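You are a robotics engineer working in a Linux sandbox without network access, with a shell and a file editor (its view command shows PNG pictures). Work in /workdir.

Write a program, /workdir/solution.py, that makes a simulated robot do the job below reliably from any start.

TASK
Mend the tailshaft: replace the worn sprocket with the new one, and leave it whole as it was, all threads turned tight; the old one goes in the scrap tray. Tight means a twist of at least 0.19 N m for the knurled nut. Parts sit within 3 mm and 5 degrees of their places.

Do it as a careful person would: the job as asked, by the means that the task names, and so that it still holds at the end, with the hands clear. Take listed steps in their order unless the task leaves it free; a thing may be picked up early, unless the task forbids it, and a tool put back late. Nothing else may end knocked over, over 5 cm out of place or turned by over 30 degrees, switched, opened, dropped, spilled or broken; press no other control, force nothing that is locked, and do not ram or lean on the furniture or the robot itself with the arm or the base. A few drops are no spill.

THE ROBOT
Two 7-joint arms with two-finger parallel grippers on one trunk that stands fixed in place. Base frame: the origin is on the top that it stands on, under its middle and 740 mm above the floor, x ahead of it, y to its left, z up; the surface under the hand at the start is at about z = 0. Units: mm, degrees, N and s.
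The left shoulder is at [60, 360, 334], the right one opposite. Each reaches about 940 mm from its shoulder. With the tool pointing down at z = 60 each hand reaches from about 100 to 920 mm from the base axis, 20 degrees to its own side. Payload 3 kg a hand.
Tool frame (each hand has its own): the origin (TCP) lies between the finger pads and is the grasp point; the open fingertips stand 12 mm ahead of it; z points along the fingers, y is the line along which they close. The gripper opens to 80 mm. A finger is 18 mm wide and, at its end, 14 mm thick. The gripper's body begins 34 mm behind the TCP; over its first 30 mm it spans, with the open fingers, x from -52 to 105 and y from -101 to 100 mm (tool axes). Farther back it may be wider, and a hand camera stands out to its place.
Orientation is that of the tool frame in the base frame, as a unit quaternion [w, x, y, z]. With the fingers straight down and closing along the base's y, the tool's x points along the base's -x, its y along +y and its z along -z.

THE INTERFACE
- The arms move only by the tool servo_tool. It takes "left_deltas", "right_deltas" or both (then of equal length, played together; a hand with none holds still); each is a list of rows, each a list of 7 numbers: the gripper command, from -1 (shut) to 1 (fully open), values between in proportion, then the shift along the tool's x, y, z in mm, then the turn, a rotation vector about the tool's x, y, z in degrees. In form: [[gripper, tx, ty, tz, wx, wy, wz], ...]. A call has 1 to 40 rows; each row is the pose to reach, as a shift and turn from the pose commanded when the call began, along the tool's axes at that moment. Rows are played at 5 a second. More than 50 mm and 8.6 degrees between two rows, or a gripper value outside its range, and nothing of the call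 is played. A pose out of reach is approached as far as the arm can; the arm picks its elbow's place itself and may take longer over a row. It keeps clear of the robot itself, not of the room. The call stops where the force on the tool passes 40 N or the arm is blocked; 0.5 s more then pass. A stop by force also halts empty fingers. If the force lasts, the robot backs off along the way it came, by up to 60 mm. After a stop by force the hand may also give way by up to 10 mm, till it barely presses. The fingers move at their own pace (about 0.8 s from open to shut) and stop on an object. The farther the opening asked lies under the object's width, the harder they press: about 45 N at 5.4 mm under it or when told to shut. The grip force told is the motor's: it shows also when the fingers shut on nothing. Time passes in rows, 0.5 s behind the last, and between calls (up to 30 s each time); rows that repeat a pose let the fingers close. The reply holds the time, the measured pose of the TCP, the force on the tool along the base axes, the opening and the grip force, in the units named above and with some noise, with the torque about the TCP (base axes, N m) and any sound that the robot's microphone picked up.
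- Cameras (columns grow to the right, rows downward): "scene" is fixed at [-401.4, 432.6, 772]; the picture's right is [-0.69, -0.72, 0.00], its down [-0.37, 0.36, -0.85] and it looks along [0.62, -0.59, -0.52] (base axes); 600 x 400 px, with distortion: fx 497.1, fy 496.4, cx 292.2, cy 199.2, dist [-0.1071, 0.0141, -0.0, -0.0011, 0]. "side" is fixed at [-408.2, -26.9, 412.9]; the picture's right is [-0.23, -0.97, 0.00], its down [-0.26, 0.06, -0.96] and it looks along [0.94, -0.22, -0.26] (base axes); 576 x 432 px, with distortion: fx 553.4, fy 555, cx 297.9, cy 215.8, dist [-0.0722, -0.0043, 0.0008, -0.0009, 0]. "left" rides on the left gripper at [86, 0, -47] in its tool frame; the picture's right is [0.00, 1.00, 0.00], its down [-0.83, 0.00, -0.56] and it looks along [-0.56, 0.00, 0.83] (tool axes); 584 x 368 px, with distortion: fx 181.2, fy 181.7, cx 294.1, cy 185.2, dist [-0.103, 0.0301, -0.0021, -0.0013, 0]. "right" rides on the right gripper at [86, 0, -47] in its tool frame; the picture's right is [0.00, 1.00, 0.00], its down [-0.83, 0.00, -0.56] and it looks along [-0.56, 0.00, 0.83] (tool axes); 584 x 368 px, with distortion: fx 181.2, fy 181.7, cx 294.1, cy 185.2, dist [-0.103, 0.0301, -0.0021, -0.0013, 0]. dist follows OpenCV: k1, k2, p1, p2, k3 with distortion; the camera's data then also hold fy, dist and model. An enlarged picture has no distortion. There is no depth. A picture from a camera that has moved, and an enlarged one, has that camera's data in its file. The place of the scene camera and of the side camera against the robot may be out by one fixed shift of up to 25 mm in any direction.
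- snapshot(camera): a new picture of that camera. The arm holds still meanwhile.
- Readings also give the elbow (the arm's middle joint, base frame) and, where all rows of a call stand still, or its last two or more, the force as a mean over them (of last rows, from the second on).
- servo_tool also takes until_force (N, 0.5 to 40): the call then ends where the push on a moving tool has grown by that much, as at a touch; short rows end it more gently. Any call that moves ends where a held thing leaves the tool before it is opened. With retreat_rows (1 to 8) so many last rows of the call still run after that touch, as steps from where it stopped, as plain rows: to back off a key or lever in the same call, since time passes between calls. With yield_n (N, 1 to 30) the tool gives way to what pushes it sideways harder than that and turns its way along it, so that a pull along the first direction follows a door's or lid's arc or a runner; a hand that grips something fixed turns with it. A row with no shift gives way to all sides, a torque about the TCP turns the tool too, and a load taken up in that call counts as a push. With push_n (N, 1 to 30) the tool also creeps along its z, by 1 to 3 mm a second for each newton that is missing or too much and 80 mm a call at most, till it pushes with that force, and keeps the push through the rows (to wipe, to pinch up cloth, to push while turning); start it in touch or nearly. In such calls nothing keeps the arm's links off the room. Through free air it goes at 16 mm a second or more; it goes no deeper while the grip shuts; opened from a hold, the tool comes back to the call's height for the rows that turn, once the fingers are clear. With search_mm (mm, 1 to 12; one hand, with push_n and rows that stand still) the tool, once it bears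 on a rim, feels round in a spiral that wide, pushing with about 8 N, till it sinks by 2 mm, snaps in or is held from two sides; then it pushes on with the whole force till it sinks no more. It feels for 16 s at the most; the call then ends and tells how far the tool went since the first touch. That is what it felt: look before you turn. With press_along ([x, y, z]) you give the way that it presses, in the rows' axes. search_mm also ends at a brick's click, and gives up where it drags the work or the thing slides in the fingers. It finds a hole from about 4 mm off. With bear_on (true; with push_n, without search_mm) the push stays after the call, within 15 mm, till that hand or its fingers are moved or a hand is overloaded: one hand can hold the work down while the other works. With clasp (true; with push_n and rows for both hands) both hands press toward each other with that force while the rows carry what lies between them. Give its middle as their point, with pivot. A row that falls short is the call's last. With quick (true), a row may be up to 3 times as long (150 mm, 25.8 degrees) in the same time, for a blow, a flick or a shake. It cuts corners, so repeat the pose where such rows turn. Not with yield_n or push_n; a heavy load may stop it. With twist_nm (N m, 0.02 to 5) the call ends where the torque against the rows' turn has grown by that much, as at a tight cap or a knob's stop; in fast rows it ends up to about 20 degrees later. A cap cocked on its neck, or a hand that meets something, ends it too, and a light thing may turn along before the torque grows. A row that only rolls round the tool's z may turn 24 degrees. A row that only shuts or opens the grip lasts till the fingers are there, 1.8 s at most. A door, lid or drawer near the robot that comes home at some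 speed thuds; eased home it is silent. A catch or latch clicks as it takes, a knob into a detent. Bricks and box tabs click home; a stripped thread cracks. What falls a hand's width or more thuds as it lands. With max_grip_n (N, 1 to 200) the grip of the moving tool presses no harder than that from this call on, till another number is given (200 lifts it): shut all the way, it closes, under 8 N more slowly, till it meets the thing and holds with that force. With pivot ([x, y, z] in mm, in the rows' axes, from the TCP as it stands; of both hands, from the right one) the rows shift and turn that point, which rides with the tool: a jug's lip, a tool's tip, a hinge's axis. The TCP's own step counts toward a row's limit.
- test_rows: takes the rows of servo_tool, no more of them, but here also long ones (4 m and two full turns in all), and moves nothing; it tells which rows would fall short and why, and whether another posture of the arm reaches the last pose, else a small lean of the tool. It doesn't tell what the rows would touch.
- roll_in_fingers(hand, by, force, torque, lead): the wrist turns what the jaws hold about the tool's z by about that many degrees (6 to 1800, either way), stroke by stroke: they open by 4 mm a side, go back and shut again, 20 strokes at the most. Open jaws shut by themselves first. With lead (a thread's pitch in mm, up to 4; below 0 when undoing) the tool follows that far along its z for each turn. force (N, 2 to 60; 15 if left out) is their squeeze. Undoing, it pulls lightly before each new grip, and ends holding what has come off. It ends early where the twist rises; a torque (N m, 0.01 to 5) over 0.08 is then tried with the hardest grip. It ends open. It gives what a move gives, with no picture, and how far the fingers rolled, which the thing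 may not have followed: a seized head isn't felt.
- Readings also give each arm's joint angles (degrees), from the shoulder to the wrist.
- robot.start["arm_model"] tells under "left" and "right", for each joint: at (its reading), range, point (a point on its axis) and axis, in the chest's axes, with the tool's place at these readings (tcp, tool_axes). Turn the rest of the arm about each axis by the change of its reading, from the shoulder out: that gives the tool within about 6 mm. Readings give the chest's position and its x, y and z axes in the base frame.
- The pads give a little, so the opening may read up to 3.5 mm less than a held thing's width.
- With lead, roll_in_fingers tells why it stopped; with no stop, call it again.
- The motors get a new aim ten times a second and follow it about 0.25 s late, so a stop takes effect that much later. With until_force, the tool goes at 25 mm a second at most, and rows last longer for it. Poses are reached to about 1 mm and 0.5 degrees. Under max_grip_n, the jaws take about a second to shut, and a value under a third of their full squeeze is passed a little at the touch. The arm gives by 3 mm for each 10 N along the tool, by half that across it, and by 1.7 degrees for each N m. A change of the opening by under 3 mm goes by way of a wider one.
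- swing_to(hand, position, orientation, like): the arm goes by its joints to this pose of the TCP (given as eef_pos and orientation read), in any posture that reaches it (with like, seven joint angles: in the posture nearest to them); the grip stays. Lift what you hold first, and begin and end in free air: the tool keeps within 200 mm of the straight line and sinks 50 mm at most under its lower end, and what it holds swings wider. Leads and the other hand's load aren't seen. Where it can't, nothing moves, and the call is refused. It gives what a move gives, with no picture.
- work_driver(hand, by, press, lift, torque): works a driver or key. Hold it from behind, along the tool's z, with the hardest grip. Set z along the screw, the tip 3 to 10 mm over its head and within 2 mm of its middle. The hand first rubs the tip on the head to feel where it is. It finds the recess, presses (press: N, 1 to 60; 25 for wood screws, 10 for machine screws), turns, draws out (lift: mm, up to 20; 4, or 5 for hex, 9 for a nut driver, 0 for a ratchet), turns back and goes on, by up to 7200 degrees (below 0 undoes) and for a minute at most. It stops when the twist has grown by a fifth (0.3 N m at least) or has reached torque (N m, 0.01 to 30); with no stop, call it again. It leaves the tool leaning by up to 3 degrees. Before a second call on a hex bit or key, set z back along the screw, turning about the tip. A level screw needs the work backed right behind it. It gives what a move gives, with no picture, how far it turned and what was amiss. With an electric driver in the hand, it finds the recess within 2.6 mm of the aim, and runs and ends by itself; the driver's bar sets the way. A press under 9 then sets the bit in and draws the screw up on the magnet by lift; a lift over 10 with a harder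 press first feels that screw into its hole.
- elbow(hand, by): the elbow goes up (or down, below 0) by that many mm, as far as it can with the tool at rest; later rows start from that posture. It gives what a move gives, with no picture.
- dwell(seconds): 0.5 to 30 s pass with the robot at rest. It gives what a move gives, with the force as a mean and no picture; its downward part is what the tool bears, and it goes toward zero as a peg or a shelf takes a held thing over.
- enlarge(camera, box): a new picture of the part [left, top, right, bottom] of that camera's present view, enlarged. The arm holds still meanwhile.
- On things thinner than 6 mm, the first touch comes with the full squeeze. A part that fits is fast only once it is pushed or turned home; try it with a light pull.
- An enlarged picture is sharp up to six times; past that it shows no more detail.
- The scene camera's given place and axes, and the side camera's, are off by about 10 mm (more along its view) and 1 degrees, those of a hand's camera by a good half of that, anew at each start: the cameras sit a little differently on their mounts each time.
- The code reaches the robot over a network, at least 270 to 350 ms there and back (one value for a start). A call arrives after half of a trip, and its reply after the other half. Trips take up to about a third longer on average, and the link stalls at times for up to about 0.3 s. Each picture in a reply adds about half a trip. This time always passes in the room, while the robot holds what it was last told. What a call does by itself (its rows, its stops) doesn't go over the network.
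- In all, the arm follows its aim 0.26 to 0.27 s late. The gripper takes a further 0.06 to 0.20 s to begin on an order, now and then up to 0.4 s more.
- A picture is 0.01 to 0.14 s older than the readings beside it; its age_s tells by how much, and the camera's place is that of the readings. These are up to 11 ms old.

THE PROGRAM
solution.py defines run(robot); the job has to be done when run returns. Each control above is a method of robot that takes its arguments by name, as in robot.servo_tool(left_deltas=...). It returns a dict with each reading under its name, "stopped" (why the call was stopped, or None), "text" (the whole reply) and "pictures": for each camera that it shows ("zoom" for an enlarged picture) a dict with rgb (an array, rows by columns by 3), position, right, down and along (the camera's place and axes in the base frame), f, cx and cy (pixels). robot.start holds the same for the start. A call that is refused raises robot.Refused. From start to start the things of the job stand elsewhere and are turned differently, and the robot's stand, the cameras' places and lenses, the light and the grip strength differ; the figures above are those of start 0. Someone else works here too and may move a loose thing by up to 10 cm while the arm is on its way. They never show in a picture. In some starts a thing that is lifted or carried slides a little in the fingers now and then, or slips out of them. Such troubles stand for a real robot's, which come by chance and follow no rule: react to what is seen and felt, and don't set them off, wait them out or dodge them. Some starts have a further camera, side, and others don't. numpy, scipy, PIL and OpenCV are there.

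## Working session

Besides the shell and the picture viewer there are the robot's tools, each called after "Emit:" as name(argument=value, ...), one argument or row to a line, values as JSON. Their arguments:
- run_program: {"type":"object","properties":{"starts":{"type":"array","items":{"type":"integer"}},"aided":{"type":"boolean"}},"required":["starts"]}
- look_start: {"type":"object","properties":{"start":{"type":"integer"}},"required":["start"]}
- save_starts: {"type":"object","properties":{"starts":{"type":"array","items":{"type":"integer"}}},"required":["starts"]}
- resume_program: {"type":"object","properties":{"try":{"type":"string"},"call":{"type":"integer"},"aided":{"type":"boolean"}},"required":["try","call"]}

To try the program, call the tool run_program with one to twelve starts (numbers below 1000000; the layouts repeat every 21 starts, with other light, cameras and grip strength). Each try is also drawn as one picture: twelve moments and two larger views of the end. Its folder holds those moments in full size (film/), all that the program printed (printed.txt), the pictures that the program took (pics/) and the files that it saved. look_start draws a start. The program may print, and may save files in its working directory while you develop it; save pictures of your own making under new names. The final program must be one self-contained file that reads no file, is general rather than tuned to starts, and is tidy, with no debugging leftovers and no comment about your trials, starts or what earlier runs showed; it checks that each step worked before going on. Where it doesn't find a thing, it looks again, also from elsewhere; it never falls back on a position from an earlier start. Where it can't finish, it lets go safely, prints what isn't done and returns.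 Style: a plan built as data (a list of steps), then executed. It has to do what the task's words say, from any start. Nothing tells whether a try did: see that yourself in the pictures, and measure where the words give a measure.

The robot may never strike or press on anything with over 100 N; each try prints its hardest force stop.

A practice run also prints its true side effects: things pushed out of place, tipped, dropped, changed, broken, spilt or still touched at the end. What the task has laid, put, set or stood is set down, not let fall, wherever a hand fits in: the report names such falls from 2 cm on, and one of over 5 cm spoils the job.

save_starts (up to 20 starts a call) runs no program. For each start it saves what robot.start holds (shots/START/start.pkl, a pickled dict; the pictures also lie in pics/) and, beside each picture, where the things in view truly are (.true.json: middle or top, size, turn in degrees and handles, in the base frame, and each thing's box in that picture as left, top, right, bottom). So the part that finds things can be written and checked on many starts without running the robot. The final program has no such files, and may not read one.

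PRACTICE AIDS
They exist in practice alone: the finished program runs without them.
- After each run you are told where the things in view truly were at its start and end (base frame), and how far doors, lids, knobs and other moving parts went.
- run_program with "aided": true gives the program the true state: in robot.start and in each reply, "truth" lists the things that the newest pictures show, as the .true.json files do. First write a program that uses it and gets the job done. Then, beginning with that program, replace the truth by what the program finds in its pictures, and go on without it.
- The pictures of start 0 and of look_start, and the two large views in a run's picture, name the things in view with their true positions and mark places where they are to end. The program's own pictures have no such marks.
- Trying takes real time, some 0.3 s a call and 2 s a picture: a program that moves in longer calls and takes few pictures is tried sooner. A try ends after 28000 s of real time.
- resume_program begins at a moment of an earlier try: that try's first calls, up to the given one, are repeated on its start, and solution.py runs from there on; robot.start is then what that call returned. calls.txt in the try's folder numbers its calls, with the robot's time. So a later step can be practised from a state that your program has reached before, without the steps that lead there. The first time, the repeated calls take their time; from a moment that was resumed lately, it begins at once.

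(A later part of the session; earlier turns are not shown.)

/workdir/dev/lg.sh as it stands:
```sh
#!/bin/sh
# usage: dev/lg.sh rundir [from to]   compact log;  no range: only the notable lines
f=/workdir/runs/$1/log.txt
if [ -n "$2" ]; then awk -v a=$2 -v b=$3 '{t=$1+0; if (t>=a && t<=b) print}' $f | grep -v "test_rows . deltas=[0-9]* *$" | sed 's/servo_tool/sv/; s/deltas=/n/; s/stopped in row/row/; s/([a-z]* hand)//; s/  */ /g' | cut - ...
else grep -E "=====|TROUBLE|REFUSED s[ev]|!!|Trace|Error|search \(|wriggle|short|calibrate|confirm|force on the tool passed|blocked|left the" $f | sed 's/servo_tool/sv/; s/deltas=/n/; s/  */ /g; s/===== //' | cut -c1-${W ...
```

```bash
cd /workdir && for s in 128 134; do echo "== $s"; W=150 dev/lg.sh 043_start$s; done; sed -n '/^class Arms/,/^class /p' built.py | head -170
```

```text
== 128
0:fth 5:msh 
 5.3 calibrate ('left', 'knurled nut')
41:tknnut 171:tthcol 200:tshbea 230:tspsle 265:tgudis 
 265.1 calibrate ('right', 'knurled nut')
353:lwospr 
 405.7 search ('scrap tray',)
 446.3 confirm ('worn sprocket',)
446:pnespr 
 446.3 search ('new sprocket',)
 494.6 #204 swing_to l [-240.5 119.5 112.9 -0.2 0.1] w 0.1 F [0.6 0.1 0.3] q [84, 0, 58, 159, -1, 21, -38] !! heard: thud STOP stopped (left hand): th
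 494.6 TROUBLE in approach : the new sprocket has left the fingers
 494.6 TROUBLE in set_down : the new sprocket has left the fingers
496:pnespr 
 496.3 search ('new sprocket',)
575:pgudis 614:pspsle 644:pshbea 673:pthcol 
 678.1 search ('thrust collar',)
708:pknnut 741:tknnut 
 861.7 search ('knurled nut',)
861:sthwor 
 861.7 search ('worn sprocket',)

== 134
0:fth 5:msh 
 5.0 calibrate ('right', 'knurled nut')
42:tknnut 162:tthcol 185:tshbea 212:tspsle 246:tgudis 278:lwospr 
 326.9 search ('scrap tray',)
 345.7 confirm ('worn sprocket',)
345:pnespr 
 345.7 search ('new sprocket',)
 349.4 calibrate ('left', 'knurled nut')
 402.1 search ('new sprocket',)
 415.8 search ('new sprocket',)
 426.4 search ('new sprocket',)
 438.0 search ('new sprocket',)
523:pgudis 
 556.9 confirm ('guide disc',)
556:pspsle 590:pshbea 621:pthcol 668:pknnut 
 680.2 #310 sv r n4 until_force=15 [301.2 158.9 51.5 -164.9 -0.1] w 3.4 F [-0.4 -0.2 -1.0] STOP stopped in row 4 (right hand): the held thing left the
 680.2 TROUBLE in pick : the knurled nut has left the fingers
684:pknnut 
 684.3 search ('knurled nut',)
724:tknnut 
 847.5 search ('knurled nut',)
847:sthwor 
 847.5 search ('worn sprocket',)

class Arms:
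    """Sends moves, and keeps the newest readings and the pose that each hand was last told."""

    def __init__(self, robot):
        self.robot, self.reply = robot, robot.start
        self.aim = {hand: self.place(hand) for hand in HANDS}
        self.opening = {hand: 80.0 for hand in HANDS}

    def call(self, method, **arguments):
        try:
            reply = getattr(self.robot, method)(**arguments)
        except self.robot.Refused as refusal:
            raise Refusal(f"{method} was refused ({refusal})") from None
        if "left_eef_pos" in reply:
            self.reply = reply
        return reply

    def joints(self, hand):
        return np.array(self.reply[f"{hand}_joint angles"], float)

    def width(self, hand):
        return self.reply[f"{hand}_gripper_width"]

    def place(self, hand):
        w, x, y, z = self.reply[f"{hand}_orientation"]
        return np.array(self.reply[f"{hand}_eef_pos"], float), Rotation.from_quat([x, y, z, w]).as_matrix()

    def pose(self, hand):
        return pose_from(*self.place(hand))

    def aimed(self, hand):
        return pose_from(*self.aim[hand])

    def rows(self, hand, positions, axes, openings=None):
        start, frame = self.aim[hand]
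        openings = np.full(len(positions), self.opening[hand] if openings is None else openings)
        turns = Rotation.from_matrix(frame.T @ axes).as_rotvec(degrees=True)
        rows = np.column_stack([np.clip(openings / 40 - 1, -1, 1), (positions - start) @ frame, turns])
        return {f"{hand}_deltas": rows.round(4).tolist()}

    def send(self, hand, positions, axes, openings=None, **options):
        """Go through the tool places; gives the reason if the hand did not get to the last one."""
        reply = self.call("servo_tool", **self.rows(hand, positions, axes, openings), **options)
        stop = reply["stopped"] or ("out of reach" if "out of reach" in reply["text"] else None)
        upright = max(np.ptp(positions[:, :2], axis=0).max(), 60 * np.ptp(axes, axis=0).max()) < 0.5
        self.aim[hand] = positions[-1], axes[-1]
        if openings is not None:
            self.opening[hand] = openings[-1]
        if stop and "on the row's line" in stop and upright:
            self.aim[hand] = np.append(positions[-1, :2], self.pose(hand)[2]), axes[-1]
        elif stop or "push_n" in options or "yield_n" in options:
            self.aim[hand] = self.place(hand)
        return stop

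    def play(self, hand, poses, openings=None, **options):
        return self.send(hand, poses[:, :3], tool_axes(poses), openings, **options)

    def stay(self, hand, count, **options):
        return self.send(hand, *(np.array([each] * count) for each in self.aim[hand]), **options)

    def upright_line(self, hand, z, step, gentle=0.0):
        """Tool places straight up or down to a height, in short steps over the last gentle mm."""
        position, axes = self.aim[hand]
        way = z - position[2]
        left = np.concatenate([np.arange(abs(way) - step, gentle, -step), np.arange(min(gentle, abs(way)), 0, -2), [0]])
        return position + np.outer(way - np.sign(way) * left, UP), np.array([axes] * len(left))

    def can_sink(self, hand, z):
        return "fall short" not in self.call("test_rows", **self.rows(hand, *self.upright_line(hand, z, 40)))["text"]

    def set_jaws(self, hand, opening):
        self.opening[hand] = float(min(opening, 80.0))
        self.stay(hand, 1)

    def twist(self, hand, angle, torque):
        """Turn the nut on by an angle, or till it is tight; gives the reason for a stop."""
        reply = self.call("roll_in_fingers", hand=hand, by=float(angle), force=25, lead=PITCH, torque=torque)
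        self.aim[hand], self.opening[hand] = self.place(hand), self.width(hand)
        return reply["stopped"]

    def swing(self, hand, joints, pose=None):
        """Go by the joints to a posture, in shorter legs if need be; pose is where exactly its tool is meant to be."""
        position, axes = tool_place(*link_frames(hand, joints)) if pose is None else (pose[:3], tool_axes(pose))
        x, y, z, w = Rotation.from_matrix(axes).as_quat().tolist()
        try:
            self.call("swing_to", hand=hand, position=position.tolist(), orientation=[w, x, y, z], like=joints.tolist())
        except Refusal:
            if np.abs(joints - self.joints(hand)).max() < 8:
                raise
            return self.swing(hand, (self.joints(hand) + joints) / 2) and self.swing(hand, joints, pose)
        arrived = not self.reply["stopped"] and np.linalg.norm(self.place(hand)[0] - position) < 5
        self.aim[hand] = (position, axes) if arrived else self.place(hand)
        found, meant = arm_centres(hand, np.array([self.joints(hand), joints]))[:, FREE_LINKS]
        return arrived and np.linalg.norm(found - meant, axis=1).max() < 40


# ---------------------------------------------------------------- pictures

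def patch(xs, ys, z):
    return np.array([[x, y, z] for x in xs for y in ys], float)


def round_edge(radius, z, count):
    """An outline: rows of a point on an edge and of the way that the edge runs there."""
    return np.hstack([circle(radius, z, count), circle(1, 0, count)[:, [1, 0, 2]] * [-1, 1, 0]])


def straight_edges(start, end, z, count, copies):
    """The outline of a straight edge and of its copies round the middle."""
    start, way = np.array([*start, z], float), np.array([*np.subtract(end, start), 0], float)
    turns = np.outer(np.arange(copies), [0, 0, 360 / copies])
    points = from_local(start + np.outer((np.arange(count) + 0.5) / count, way), turns)
    ways = from_local(np.tile(way / np.linalg.norm(way), (count, 1)), turns)
    return np.concatenate([points, ways], 2).reshape(-1, 6)


def inner_rings(name, z, underside=False):
    """The round edges within a part's face."""
    part = PARTS[name]
    rings = [(part.bore, 32)] * (not part.square) + [(10.1, 24), (14.7, 24)] * (name == BEARING)
    if name == NUT and underside:
        rings.append((BOSS_RADIUS, 32))
    return [round_edge(radius, z, count) for radius, count in rings]


def outline_of(name, lie=UPRIGHT):
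    """The edges of the upper faces of a thing that lies flat."""
    if name == SHAFT:
        return np.vstack([straight_edges((-48, 35), (48, 35), PLATE_TOP, 20, 2),
                          straight_edges((50, -33), (50, 33), PLATE_TOP, 12, 2),
                          straight_edges((53, 12), (73, 12), 5, 4, 2), straight_edges((53, -12), (73, -12), 5, 4, 2)])
    part, turned_over = PARTS[name], lie == UPSIDE_DOWN
    edges = inner_rings(name, part.height, turned_over)
    if part.square:
        edges += [straight_edges((part.bore, -8), (part.bore, 8), part.height, 8, 4)]
    if name in SPROCKETS:
        edges += [straight_edges((30.5, 4.9 * side), (34.5, 2.4 * side), TEETH_TOP, 2, 12) for side in (1, -1)]
        return np.vstack(edges + [round_edge(HUB_RADIUS, part.height, 24)])
    return np.vstack(edges + [round_edge(part.radius - 0.4, part.height - BOSS_HEIGHT * turned_over, 48)])


def drum_edges(radius, low, high, sight):
    """The edges of an upright drum that show along a line of sight."""
    near, far = (round_edge(radius, z, 40) for z in ((high, low) if sight[2] < 0 else (low, high)))
    front = near[:, :2] @ sight[:2] < 0
    flanks = [[*radius * heading(bearing_of(sight) + side), z, 0, 0, 1]
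              for side in (90, -90) for z in np.arange(low + 1.5, high - 1, 1.5)]
    return np.vstack([near[front | (abs(sight[2]) > 0.2)], far[front], flanks])


def tipped(name, angle, sight):
    """The outline of a part that is tipped toward its x, with its rim on the bench, and points inside its top."""
    part, turn = PARTS[name], Rotation.from_euler("y", angle, degrees=True)
    sight, boss = turn.inv().apply(sight / np.linalg.norm(sight)), BOSS_HEIGHT * (name == NUT)
    edges = [drum_edges(part.radius - 0.2, boss, part.height, sight)]
    if abs(sight[2]) > 0.3:
        edges += inner_rings(name, part.height * (sight[2] < 0), sight[2] > 0)
    elif boss:
        edges += [drum_edges(BOSS_RADIUS, 0, boss, sight)]
    edges, inside = np.vstack(edges), circle((part.bore + part.radius) / 2, part.height - 1 if abs(angle) < 90 else 1)
    middle = np.abs(heading(angle)) @ [part.height / 2, part.radius] * UP
    points, inside = (turn.apply(each - part.height / 2 * UP) + middle for each in (edges[:, :3], inside))
    return np.hstack([points, turn.apply(edges[:, 3:])]), inside


# A way for a part to lie, at a yaw give or take turn. Its swatch are points that show the tint.
Guess = namedtuple("Guess", "lie yaw turn outline swatch tint weight")


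def guesses(name, yaw, sight):
```

```bash
cd /workdir && for s in 127 138 143 128 134; do grep "roll_in_fingers" runs/043_start$s/log.txt | tail -1 | cut -c1-330; done; echo; sed -n 1,40p solution.py; echo ...; grep -n -i -E "truth|open\(|pickle|imwrite|\.save|debug|trial|start [0-9]|run [0-9]|earlier|TODO|time\.sleep" solution.py; grep -n "print(" solution.py; grep -c "" solution.py; md5sum solution.py
```

```text
 653.4   #276 roll_in_fingers l by=150.0 force=25 lead=1.75 torque=0.3 [214.4 -0.1 128.2 28.7 0.0] w 53.5 F [0.1 0.3 -0.6] rolled 11.0 q7 -46 STOP the twist at the wrist rose to the torque asked for 
 696.0   #276 roll_in_fingers l by=150.0 force=25 lead=1.75 torque=0.3 [164.1 -50.5 128.1 31.2 0.2] w 53.4 F [0.2 -0.3 -1.0] rolled 52.0 q7 -66 STOP the twist at the wrist rose to the torque asked for 
 682.0   #280 roll_in_fingers r by=150.0 force=25 lead=1.75 torque=0.3 [223.0 200.9 128.6 -63.9 0.1] w 54.7 F [0.4 0.3 0.5] rolled 21.0 q7 -30 STOP the twist at the wrist rose to the torque asked for 
 859.4   #346 roll_in_fingers l by=150.0 force=25 lead=1.75 torque=0.3 [152.1 -130.5 129.5 53.6 0.0] w 54.6 F [0.7 0.6 1.1] rolled 47.0 q7 -20 STOP the twist at the wrist rose to the torque asked for 
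 845.2   #363 roll_in_fingers r by=150.0 force=25 lead=1.75 torque=0.3 [215.6 0.3 127.1 5.6 -0.1] w 54.4 F [-0.2 0.1 0.2] rolled 31.0 q7 -72 STOP the twist at the wrist rose to the torque asked for 

"""Mend the tailshaft: strip the shaft, scrap the worn sprocket, fit the new one, rebuild and tighten.

Units are mm, degrees, N and s. A tool pose is (x, y, z, azimuth, tilt): the hand's camera lies
toward the azimuth, and the fingers lean that way by the tilt. Leaning by 45 degrees lets the
tall shaft pass between the gripper's body and its camera.
"""
from collections import namedtuple
from contextlib import suppress
from functools import cache, cached_property
from itertools import islice

import cv2
import numpy as np
from scipy import ndimage, optimize, spatial
from scipy.spatial.transform import Rotation

UP = np.array([0.0, 0.0, 1.0])
HANDS = ("left", "right")


class Trouble(Exception):
    """A step did not work; the message says what was seen or felt."""


class Refusal(Trouble):
    """The robot would not carry out a call."""


class Lost(Trouble):
    """A thing is nowhere to be seen."""


def wrap(angle, period=360.0):
    return (np.asarray(angle) + period / 2) % period - period / 2


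def heading(angle):
    a = np.radians(angle)
    return np.stack([np.cos(a), np.sin(a)], -1)

...
1408:            earlier = [azimuth for each, azimuth in used if each == tilt]
1409:            stances.sort(key=lambda s: s.cost - 0.2 * min([150, *np.abs(wrap(s.pose[3] - earlier))]))
1993:                print(f"Trying again, as {trouble}.")
2030:            print(f"Stopped, as {trouble}. Not done: " + "; ".join(left.text for left in PLAN[index:]) + ".")
2033:        print("The tailshaft is mended.")
2034
5774ba7b2a82866b60bc24d8b297654d  solution.py
```

Emit:
run_program(
  starts=[148,149,150,151,152,153,154,155,156,157,158,159],
)

```text
start 148: the program ran to its end; ended at 686 s after 285 calls; force stops 0; side effects: none; picture: runs/044_start148/film.png
truly, at the start (base frame, mm): guide disc middle [215.0, 0.0, 32.0], turned -90.0 degrees; new sprocket middle [327.0, 212.0, 14.0], turned -127.0 degrees; guide disc middle [215.0, 0.0, 72.0], turned -90.0 degrees; spacer sleeve middle [215.0, 0.0, 86.0], turned -90.0 degrees; shaft bearing middle [215.0, 0.0, 100.0], turned -90.0 degrees; thrust collar middle [215.0, 0.0, 110.0], turned -90.0 degrees; knurled nut middle [215.0, 0.0, 122.0], turned -90.0 degrees; worn sprocket middle [215.0, 0.0, 52.0], turned -90.0 degrees; scrap tray top [220.0, -212.0, 4.0], turned -101.0 degrees; leaflet middle [555.0, 98.0, 133.0], turned -73.0 degrees; scrap tray middle [220.0, -212.0, 15.0], turned -101.0 degrees
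truly, at the end (base frame, mm): guide disc middle [215.0, 0.0, 32.0], turned -91.0 degrees; new sprocket middle [215.0, 0.0, 52.0], turned -90.0 degrees; guide disc middle [215.0, 0.0, 72.0], turned -90.0 degrees; spacer sleeve middle [215.0, 0.0, 86.0], turned -113.0 degrees; shaft bearing middle [215.0, 0.0, 100.0], turned -135.0 degrees; thrust collar middle [215.0, 1.0, 110.0], turned -30.0 degrees; knurled nut middle [215.0, 0.0, 122.0], turned -35.0 degrees; worn sprocket middle [220.0, -212.0, 18.0], turned -149.0 degrees; scrap tray top [220.0, -212.0, 4.0], turned -101.0 degrees
The tailshaft is mended.

start 149: the program ran to its end; ended at 861 s after 332 calls; force stops 0; side effects: none; picture: runs/044_start149/film.png
truly, at the start (base frame, mm): guide disc middle [152.0, -131.0, 32.0], turned -45.0 degrees; new sprocket middle [41.0, -189.0, 14.0], turned 33.0 degrees; guide disc middle [152.0, -131.0, 72.0], turned -45.0 degrees; spacer sleeve middle [152.0, -131.0, 86.0], turned -45.0 degrees; shaft bearing middle [152.0, -131.0, 100.0], turned -45.0 degrees; thrust collar middle [152.0, -131.0, 110.0], turned -45.0 degrees; knurled nut middle [152.0, -131.0, 122.0], turned -45.0 degrees; worn sprocket middle [152.0, -131.0, 52.0], turned -45.0 degrees; scrap tray top [260.0, -276.0, 4.0], turned -61.0 degrees; leaflet middle [446.0, -17.0, 133.0], turned -25.0 degrees; scrap tray middle [260.0, -276.0, 15.0], turned -61.0 degrees
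truly, at the end (base frame, mm): guide disc middle [152.0, -131.0, 32.0], turned -44.0 degrees; new sprocket middle [152.0, -131.0, 52.0], turned -135.0 degrees; guide disc middle [152.0, -130.0, 72.0], turned -45.0 degrees; spacer sleeve middle [152.0, -131.0, 86.0], turned -37.0 degrees; shaft bearing middle [152.0, -131.0, 100.0], turned -15.0 degrees; thrust collar middle [152.0, -131.0, 110.0], turned -129.0 degrees; knurled nut middle [152.0, -131.0, 122.0], turned 85.0 degrees; worn sprocket middle [261.0, -282.0, 18.0], turned -50.0 degrees; scrap tray top [260.0, -276.0, 4.0], turned -61.0 degrees
The tailshaft is mended.

start 150: the program ran to its end; ended at 768 s after 327 calls; force stops 0; side effects: none; picture: runs/044_start150/film.png
truly, at the start (base frame, mm): guide disc middle [223.0, -202.0, 32.0], turned -45.0 degrees; new sprocket middle [143.0, -3.0, 14.0], turned 134.0 degrees; guide disc middle [223.0, -202.0, 72.0], turned -45.0 degrees; spacer sleeve middle [223.0, -202.0, 86.0], turned -45.0 degrees; shaft bearing middle [223.0, -202.0, 100.0], turned -45.0 degrees; thrust collar middle [223.0, -202.0, 110.0], turned -45.0 degrees; knurled nut middle [223.0, -202.0, 122.0], turned -45.0 degrees; worn sprocket middle [223.0, -202.0, 52.0], turned -45.0 degrees; scrap tray top [371.0, -396.0, 4.0], turned -70.0 degrees; leaflet middle [504.0, -107.0, 133.0], turned -41.0 degrees; scrap tray middle [371.0, -396.0, 15.0], turned -70.0 degrees
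truly, at the end (base frame, mm): guide disc middle [223.0, -202.0, 32.0], turned -45.0 degrees; new sprocket middle [223.0, -202.0, 52.0], turned 135.0 degrees; guide disc middle [223.0, -202.0, 72.0], turned -44.0 degrees; spacer sleeve middle [223.0, -202.0, 86.0], turned -82.0 degrees; shaft bearing middle [223.0, -202.0, 100.0], turned 18.0 degrees; thrust collar middle [223.0, -201.0, 110.0], turned -11.0 degrees; knurled nut middle [223.0, -202.0, 122.0], turned -36.0 degrees; worn sprocket middle [377.0, -414.0, 18.0], turned 29.0 degrees; scrap tray top [371.0, -396.0, 4.0], turned -70.0 degrees
Trying again, as the shaft bearing has left the fingers.
The tailshaft is mended.

start 151: the program ran to its end; ended at 821 s after 333 calls; force stops 0; side effects: none; picture: runs/044_start151/film.png
truly, at the start (base frame, mm): guide disc middle [223.0, -202.0, 32.0], turned -45.0 degrees; new sprocket middle [172.0, -96.0, 14.0], turned 105.0 degrees; guide disc middle [223.0, -202.0, 72.0], turned -45.0 degrees; spacer sleeve middle [223.0, -202.0, 86.0], turned -45.0 degrees; shaft bearing middle [223.0, -202.0, 100.0], turned -45.0 degrees; thrust collar middle [223.0, -202.0, 110.0], turned -45.0 degrees; knurled nut middle [223.0, -202.0, 122.0], turned -45.0 degrees; worn sprocket middle [223.0, -202.0, 52.0], turned -45.0 degrees; scrap tray top [383.0, -404.0, 4.0], turned -74.0 degrees; leaflet middle [474.0, -113.0, 133.0], turned -56.0 degrees; scrap tray middle [383.0, -404.0, 15.0], turned -74.0 degrees
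truly, at the end (base frame, mm): guide disc middle [223.0, -201.0, 32.0], turned -45.0 degrees; new sprocket middle [223.0, -202.0, 52.0], turned -45.0 degrees; guide disc middle [223.0, -202.0, 72.0], turned -45.0 degrees; spacer sleeve middle [223.0, -202.0, 86.0], turned -57.0 degrees; shaft bearing middle [223.0, -202.0, 100.0], turned -104.0 degrees; thrust collar middle [222.0, -202.0, 110.0], turned -89.0 degrees; knurled nut middle [223.0, -202.0, 122.0], turned 66.0 degrees; worn sprocket middle [384.0, -406.0, 18.0], turned -168.0 degrees; scrap tray top [383.0, -404.0, 4.0], turned -74.0 degrees
The tailshaft is mended.

start 152: the program ran to its end; ended at 689 s after 285 calls; force stops 0; side effects: none; picture: runs/044_start152/film.png
truly, at the start (base frame, mm): guide disc middle [215.0, -100.0, 32.0], turned -90.0 degrees; new sprocket middle [200.0, 51.0, 14.0], turned -117.0 degrees; guide disc middle [215.0, -100.0, 72.0], turned -90.0 degrees; spacer sleeve middle [215.0, -100.0, 86.0], turned -90.0 degrees; shaft bearing middle [215.0, -100.0, 100.0], turned -90.0 degrees; thrust collar middle [215.0, -100.0, 110.0], turned -90.0 degrees; knurled nut middle [215.0, -100.0, 122.0], turned -90.0 degrees; worn sprocket middle [215.0, -100.0, 52.0], turned -90.0 degrees; scrap tray top [276.0, -343.0, 4.0], turned -110.0 degrees; leaflet middle [548.0, -15.0, 133.0], turned -92.0 degrees; scrap tray middle [276.0, -343.0, 15.0], turned -110.0 degrees
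truly, at the end (base frame, mm): guide disc middle [215.0, -100.0, 32.0], turned -91.0 degrees; new sprocket middle [215.0, -100.0, 52.0], turned -90.0 degrees; guide disc middle [215.0, -100.0, 72.0], turned -90.0 degrees; spacer sleeve middle [215.0, -100.0, 86.0], turned -94.0 degrees; shaft bearing middle [215.0, -100.0, 100.0], turned -135.0 degrees; thrust collar middle [215.0, -101.0, 110.0], turned -83.0 degrees; knurled nut middle [215.0, -100.0, 122.0], turned 163.0 degrees; worn sprocket middle [276.0, -342.0, 18.0], turned 64.0 degrees; scrap tray top [276.0, -343.0, 4.0], turned -110.0 degrees
The tailshaft is mended.

start 153: the program ran to its end; ended at 854 s after 355 calls; force stops 0; side effects: none; picture: runs/044_start153/film.png
truly, at the start (base frame, mm): guide disc middle [223.0, -202.0, 32.0], turned -45.0 degrees; new sprocket middle [204.0, -47.0, 14.0], turned 177.0 degrees; guide disc middle [223.0, -202.0, 72.0], turned -45.0 degrees; spacer sleeve middle [223.0, -202.0, 86.0], turned -45.0 degrees; shaft bearing middle [223.0, -202.0, 100.0], turned -45.0 degrees; thrust collar middle [223.0, -202.0, 110.0], turned -45.0 degrees; knurled nut middle [223.0, -202.0, 122.0], turned -45.0 degrees; worn sprocket middle [223.0, -202.0, 52.0], turned -45.0 degrees; scrap tray top [435.0, -346.0, 4.0], turned -35.0 degrees; leaflet middle [416.0, 3.0, 133.0], turned -47.0 degrees; scrap tray middle [435.0, -346.0, 15.0], turned -35.0 degrees
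truly, at the end (base frame, mm): guide disc middle [223.0, -202.0, 32.0], turned -45.0 degrees; new sprocket middle [223.0, -202.0, 52.0], turned 46.0 degrees; guide disc middle [223.0, -202.0, 72.0], turned -45.0 degrees; spacer sleeve middle [222.0, -201.0, 86.0], turned -140.0 degrees; shaft bearing middle [222.0, -201.0, 100.0], turned -45.0 degrees; thrust collar middle [223.0, -202.0, 110.0], turned -36.0 degrees; knurled nut middle [223.0, -202.0, 122.0], turned 65.0 degrees; worn sprocket middle [433.0, -336.0, 18.0], turned 4.0 degrees; scrap tray top [435.0, -346.0, 4.0], turned -35.0 degrees
The tailshaft is mended.

start 154: the program ran to its end; ended at 732 s after 313 calls; force stops 0; side effects: none; picture: runs/044_start154/film.png
truly, at the start (base frame, mm): guide disc middle [215.0, 100.0, 32.0], turned -90.0 degrees; new sprocket middle [107.0, 202.0, 14.0], turned -5.0 degrees; guide disc middle [215.0, 100.0, 72.0], turned -90.0 degrees; spacer sleeve middle [215.0, 100.0, 86.0], turned -90.0 degrees; shaft bearing middle [215.0, 100.0, 100.0], turned -90.0 degrees; thrust collar middle [215.0, 100.0, 110.0], turned -90.0 degrees; knurled nut middle [215.0, 100.0, 122.0], turned -90.0 degrees; worn sprocket middle [215.0, 100.0, 52.0], turned -90.0 degrees; scrap tray top [207.0, -126.0, 4.0], turned -57.0 degrees; leaflet middle [605.0, 53.0, 133.0], turned -79.0 degrees
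truly, at the end (base frame, mm): guide disc middle [215.0, 100.0, 32.0], turned -89.0 degrees; new sprocket middle [215.0, 100.0, 52.0], turned -90.0 degrees; guide disc middle [215.0, 100.0, 72.0], turned -180.0 degrees; spacer sleeve middle [215.0, 101.0, 86.0], turned -165.0 degrees; shaft bearing middle [215.0, 100.0, 100.0], turned -165.0 degrees; thrust collar middle [215.0, 100.0, 110.0], turned -96.0 degrees; knurled nut middle [215.0, 100.0, 122.0], turned 54.0 degrees; worn sprocket middle [215.0, -124.0, 18.0], turned -59.0 degrees; scrap tray top [207.0, -126.0, 4.0], turned -57.0 degrees
The tailshaft is mended.

start 155: the program ran to its end; ended at 783 s after 330 calls; force stops 0; side effects: none; picture: runs/044_start155/film.png
truly, at the start (base frame, mm): guide disc middle [215.0, 0.0, 32.0], turned -90.0 degrees; new sprocket middle [100.0, -24.0, 14.0], turned 89.0 degrees; guide disc middle [215.0, 0.0, 72.0], turned -90.0 degrees; spacer sleeve middle [215.0, 0.0, 86.0], turned -90.0 degrees; shaft bearing middle [215.0, 0.0, 100.0], turned -90.0 degrees; thrust collar middle [215.0, 0.0, 110.0], turned -90.0 degrees; knurled nut middle [215.0, 0.0, 122.0], turned -90.0 degrees; worn sprocket middle [215.0, 0.0, 52.0], turned -90.0 degrees; scrap tray top [269.0, -249.0, 4.0], turned -105.0 degrees; leaflet middle [546.0, -100.0, 133.0], turned -97.0 degrees; scrap tray middle [269.0, -249.0, 15.0], turned -105.0 degrees
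truly, at the end (base frame, mm): guide disc middle [215.0, 0.0, 32.0], turned -90.0 degrees; new sprocket middle [215.0, 0.0, 52.0], turned 90.0 degrees; guide disc middle [215.0, 0.0, 72.0], turned -91.0 degrees; spacer sleeve middle [215.0, 0.0, 86.0], turned -121.0 degrees; shaft bearing middle [215.0, 0.0, 100.0], turned -118.0 degrees; thrust collar middle [215.0, 0.0, 110.0], turned -114.0 degrees; knurled nut middle [215.0, 0.0, 122.0], turned -94.0 degrees; worn sprocket middle [270.0, -225.0, 18.0], turned -137.0 degrees; scrap tray top [269.0, -249.0, 4.0], turned -105.0 degrees
The tailshaft is mended.

start 156: the program ran to its end; ended at 840 s after 344 calls; force stops 0; side effects: none; picture: runs/044_start156/film.png
truly, at the start (base frame, mm): guide disc middle [131.0, 11.0, 32.0], turned 45.0 degrees; new sprocket middle [36.0, -161.0, 14.0], turned -75.0 degrees; guide disc middle [131.0, 11.0, 72.0], turned 45.0 degrees; spacer sleeve middle [131.0, 11.0, 86.0], turned 45.0 degrees; shaft bearing middle [131.0, 11.0, 100.0], turned 45.0 degrees; thrust collar middle [131.0, 11.0, 110.0], turned 45.0 degrees; knurled nut middle [131.0, 11.0, 122.0], turned 45.0 degrees; worn sprocket middle [131.0, 11.0, 52.0], turned 45.0 degrees; scrap tray top [303.0, 79.0, 4.0], turned 81.0 degrees
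truly, at the end (base frame, mm): guide disc middle [131.0, 10.0, 32.0], turned 45.0 degrees; new sprocket middle [131.0, 10.0, 52.0], turned -137.0 degrees; guide disc middle [131.0, 10.0, 72.0], turned 46.0 degrees; spacer sleeve middle [131.0, 11.0, 86.0], turned 34.0 degrees; shaft bearing middle [131.0, 11.0, 100.0], turned 60.0 degrees; thrust collar middle [131.0, 11.0, 110.0], turned 60.0 degrees; knurled nut middle [131.0, 11.0, 122.0], turned 111.0 degrees; worn sprocket middle [310.0, 95.0, 18.0], turned -14.0 degrees; scrap tray top [303.0, 79.0, 4.0], turned 81.0 degrees
The tailshaft is mended.

start 157: the program ran to its end; ended at 864 s after 365 calls; force stops 0; side effects: none; picture: runs/044_start157/film.png
truly, at the start (base frame, mm): guide disc middle [223.0, -202.0, 32.0], turned -45.0 degrees; new sprocket middle [152.0, 86.0, 14.0], turned 69.0 degrees; guide disc middle [223.0, -202.0, 72.0], turned -45.0 degrees; spacer sleeve middle [223.0, -202.0, 86.0], turned -45.0 degrees; shaft bearing middle [223.0, -202.0, 100.0], turned -45.0 degrees; thrust collar middle [223.0, -202.0, 110.0], turned -45.0 degrees; knurled nut middle [223.0, -202.0, 122.0], turned -45.0 degrees; worn sprocket middle [223.0, -202.0, 52.0], turned -45.0 degrees; scrap tray top [448.0, -339.0, 4.0], turned -63.0 degrees; leaflet middle [468.0, -39.0, 133.0], turned -45.0 degrees; scrap tray middle [448.0, -339.0, 15.0], turned -63.0 degrees
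truly, at the end (base frame, mm): guide disc middle [223.0, -202.0, 32.0], turned -45.0 degrees; new sprocket middle [222.0, -202.0, 52.0], turned 45.0 degrees; guide disc middle [223.0, -202.0, 72.0], turned -44.0 degrees; spacer sleeve middle [222.0, -202.0, 86.0], turned -141.0 degrees; shaft bearing middle [222.0, -202.0, 100.0], turned -75.0 degrees; thrust collar middle [223.0, -202.0, 110.0], turned -64.0 degrees; knurled nut middle [223.0, -202.0, 122.0], turned 71.0 degrees; worn sprocket middle [443.0, -331.0, 18.0], turned 37.0 degrees; scrap tray top [448.0, -339.0, 4.0], turned -63.0 degrees
Trying again, as the views of the knurled nut from the right hand do not agree.
The tailshaft is mended.

start 158: the program ran to its end; ended at 669 s after 283 calls; force stops 0; side effects: none; picture: runs/044_start158/film.png
truly, at the start (base frame, mm): guide disc middle [223.0, 202.0, 32.0], turned -135.0 degrees; new sprocket middle [310.0, 338.0, 14.0], turned 168.0 degrees; guide disc middle [223.0, 202.0, 72.0], turned -135.0 degrees; spacer sleeve middle [223.0, 202.0, 86.0], turned -135.0 degrees; shaft bearing middle [223.0, 202.0, 100.0], turned -135.0 degrees; thrust collar middle [223.0, 202.0, 110.0], turned -135.0 degrees; knurled nut middle [223.0, 202.0, 122.0], turned -135.0 degrees; worn sprocket middle [223.0, 202.0, 52.0], turned -135.0 degrees; scrap tray top [66.0, 162.0, 4.0], turned -138.0 degrees
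truly, at the end (base frame, mm): guide disc middle [223.0, 202.0, 32.0], turned -135.0 degrees; new sprocket middle [223.0, 202.0, 52.0], turned -134.0 degrees; guide disc middle [223.0, 201.0, 72.0], turned -135.0 degrees; spacer sleeve middle [223.0, 202.0, 86.0], turned 179.0 degrees; shaft bearing middle [223.0, 201.0, 100.0], turned -136.0 degrees; thrust collar middle [222.0, 201.0, 110.0], turned -128.0 degrees; knurled nut middle [223.0, 202.0, 122.0], turned 145.0 degrees; worn sprocket middle [74.0, 163.0, 18.0], turned -133.0 degrees; scrap tray top [66.0, 162.0, 4.0], turned -138.0 degrees
The tailshaft is mended.

start 159: the program ran to its end; ended at 685 s after 291 calls; force stops 1, the hardest at 40 N; side effects: none; picture: runs/044_start159/film.png
truly, at the start (base frame, mm): guide disc middle [165.0, -50.0, 32.0], turned -90.0 degrees; new sprocket middle [194.0, 171.0, 14.0], turned -16.0 degrees; guide disc middle [165.0, -50.0, 72.0], turned -90.0 degrees; spacer sleeve middle [165.0, -50.0, 86.0], turned -90.0 degrees; shaft bearing middle [165.0, -50.0, 100.0], turned -90.0 degrees; thrust collar middle [165.0, -50.0, 110.0], turned -90.0 degrees; knurled nut middle [165.0, -50.0, 122.0], turned -90.0 degrees; worn sprocket middle [165.0, -50.0, 52.0], turned -90.0 degrees; scrap tray top [272.0, -204.0, 4.0], turned -101.0 degrees; leaflet middle [549.0, -33.0, 133.0], turned -96.0 degrees; scrap tray middle [272.0, -204.0, 15.0], turned -101.0 degrees
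truly, at the end (base frame, mm): guide disc middle [165.0, -50.0, 32.0], turned -91.0 degrees; new sprocket middle [165.0, -50.0, 52.0], turned 0.0 degrees; guide disc middle [165.0, -50.0, 72.0], turned -90.0 degrees; spacer sleeve middle [165.0, -50.0, 86.0], turned -90.0 degrees; shaft bearing middle [165.0, -50.0, 100.0], turned -150.0 degrees; thrust collar middle [165.0, -51.0, 110.0], turned 172.0 degrees; knurled nut middle [165.0, -50.0, 122.0], turned -97.0 degrees; worn sprocket middle [270.0, -207.0, 18.0], turned 151.0 degrees; scrap tray top [272.0, -204.0, 4.0], turned -101.0 degrees
Trying again, as the knurled nut does not lift off.
The tailshaft is mended.
```

View /workdir/runs/044_start159/film.png

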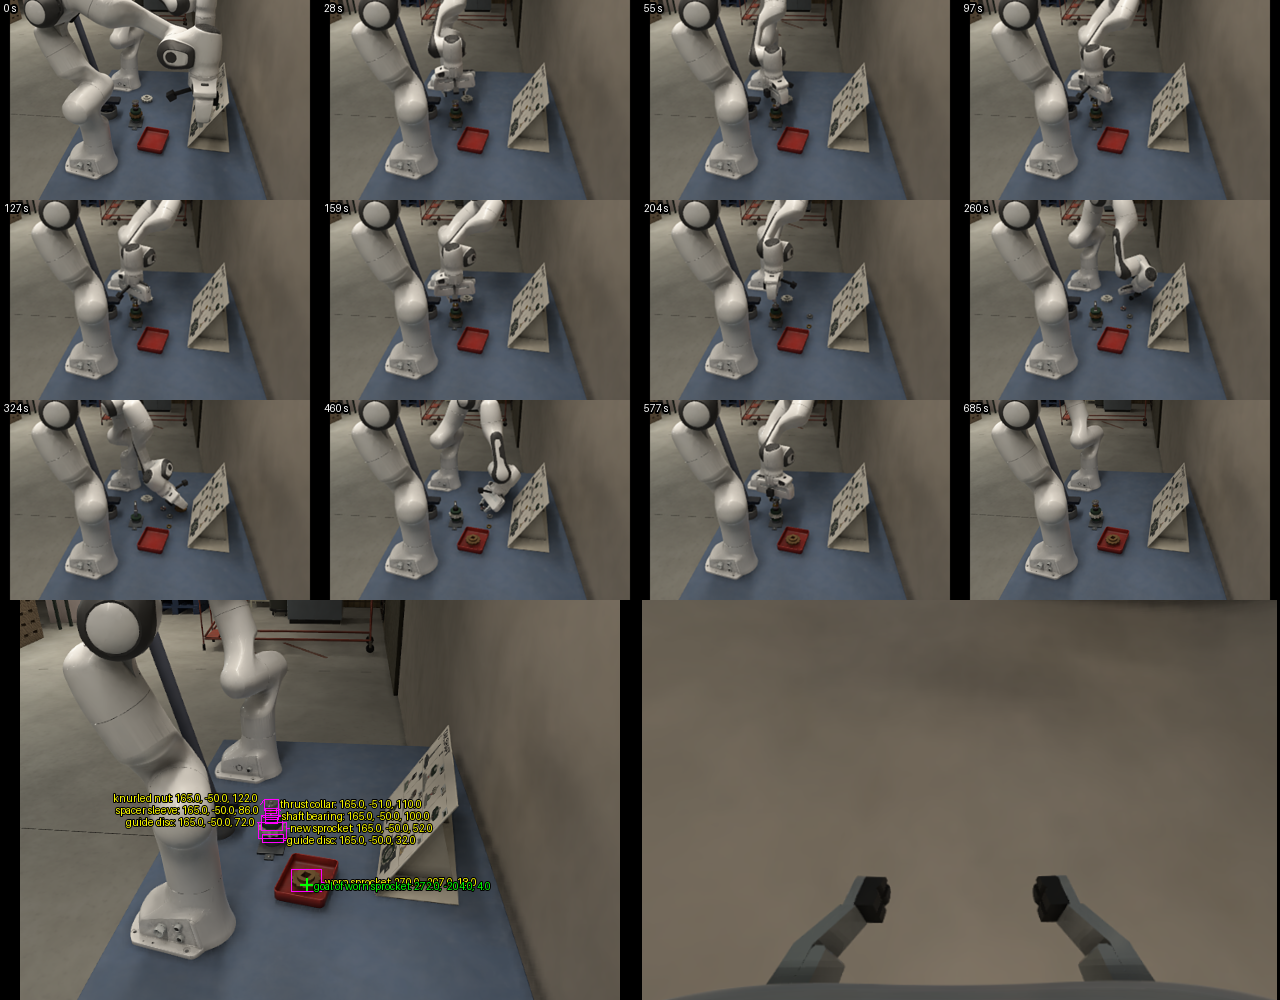

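```bash
cd /workdir && md5sum solution.py runs/044_start159/solution.py runs/041_start124/solution.py runs/042_start147/solution.py && grep -H "Trying\|Stopped" runs/04[124]_start*/printed.txt; grep -l "The tailshaft is mended" runs/04[124]_start*/printed.txt | wc -l
```

```text
5774ba7b2a82866b60bc24d8b297654d  solution.py
5774ba7b2a82866b60bc24d8b297654d  runs/044_start159/solution.py
5774ba7b2a82866b60bc24d8b297654d  runs/041_start124/solution.py
5774ba7b2a82866b60bc24d8b297654d  runs/042_start147/solution.py
runs/041_start126/printed.txt:Trying again, as the knurled nut has left the fingers.
runs/041_start128/printed.txt:Trying again, as the new sprocket does not go down the shaft.
runs/041_start130/printed.txt:Trying again, as the shaft bearing has left the fingers.
runs/041_start134/printed.txt:Trying again, as the hand met something on its way down to the new sprocket.
runs/041_start135/printed.txt:Trying again, as the knurled nut has left the fingers.
runs/044_start150/printed.txt:Trying again, as the shaft bearing has left the fingers.
runs/044_start157/printed.txt:Trying again, as the views of the knurled nut from the right hand do not agree.
runs/044_start159/printed.txt:Trying again, as the knurled nut does not lift off.
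36
```

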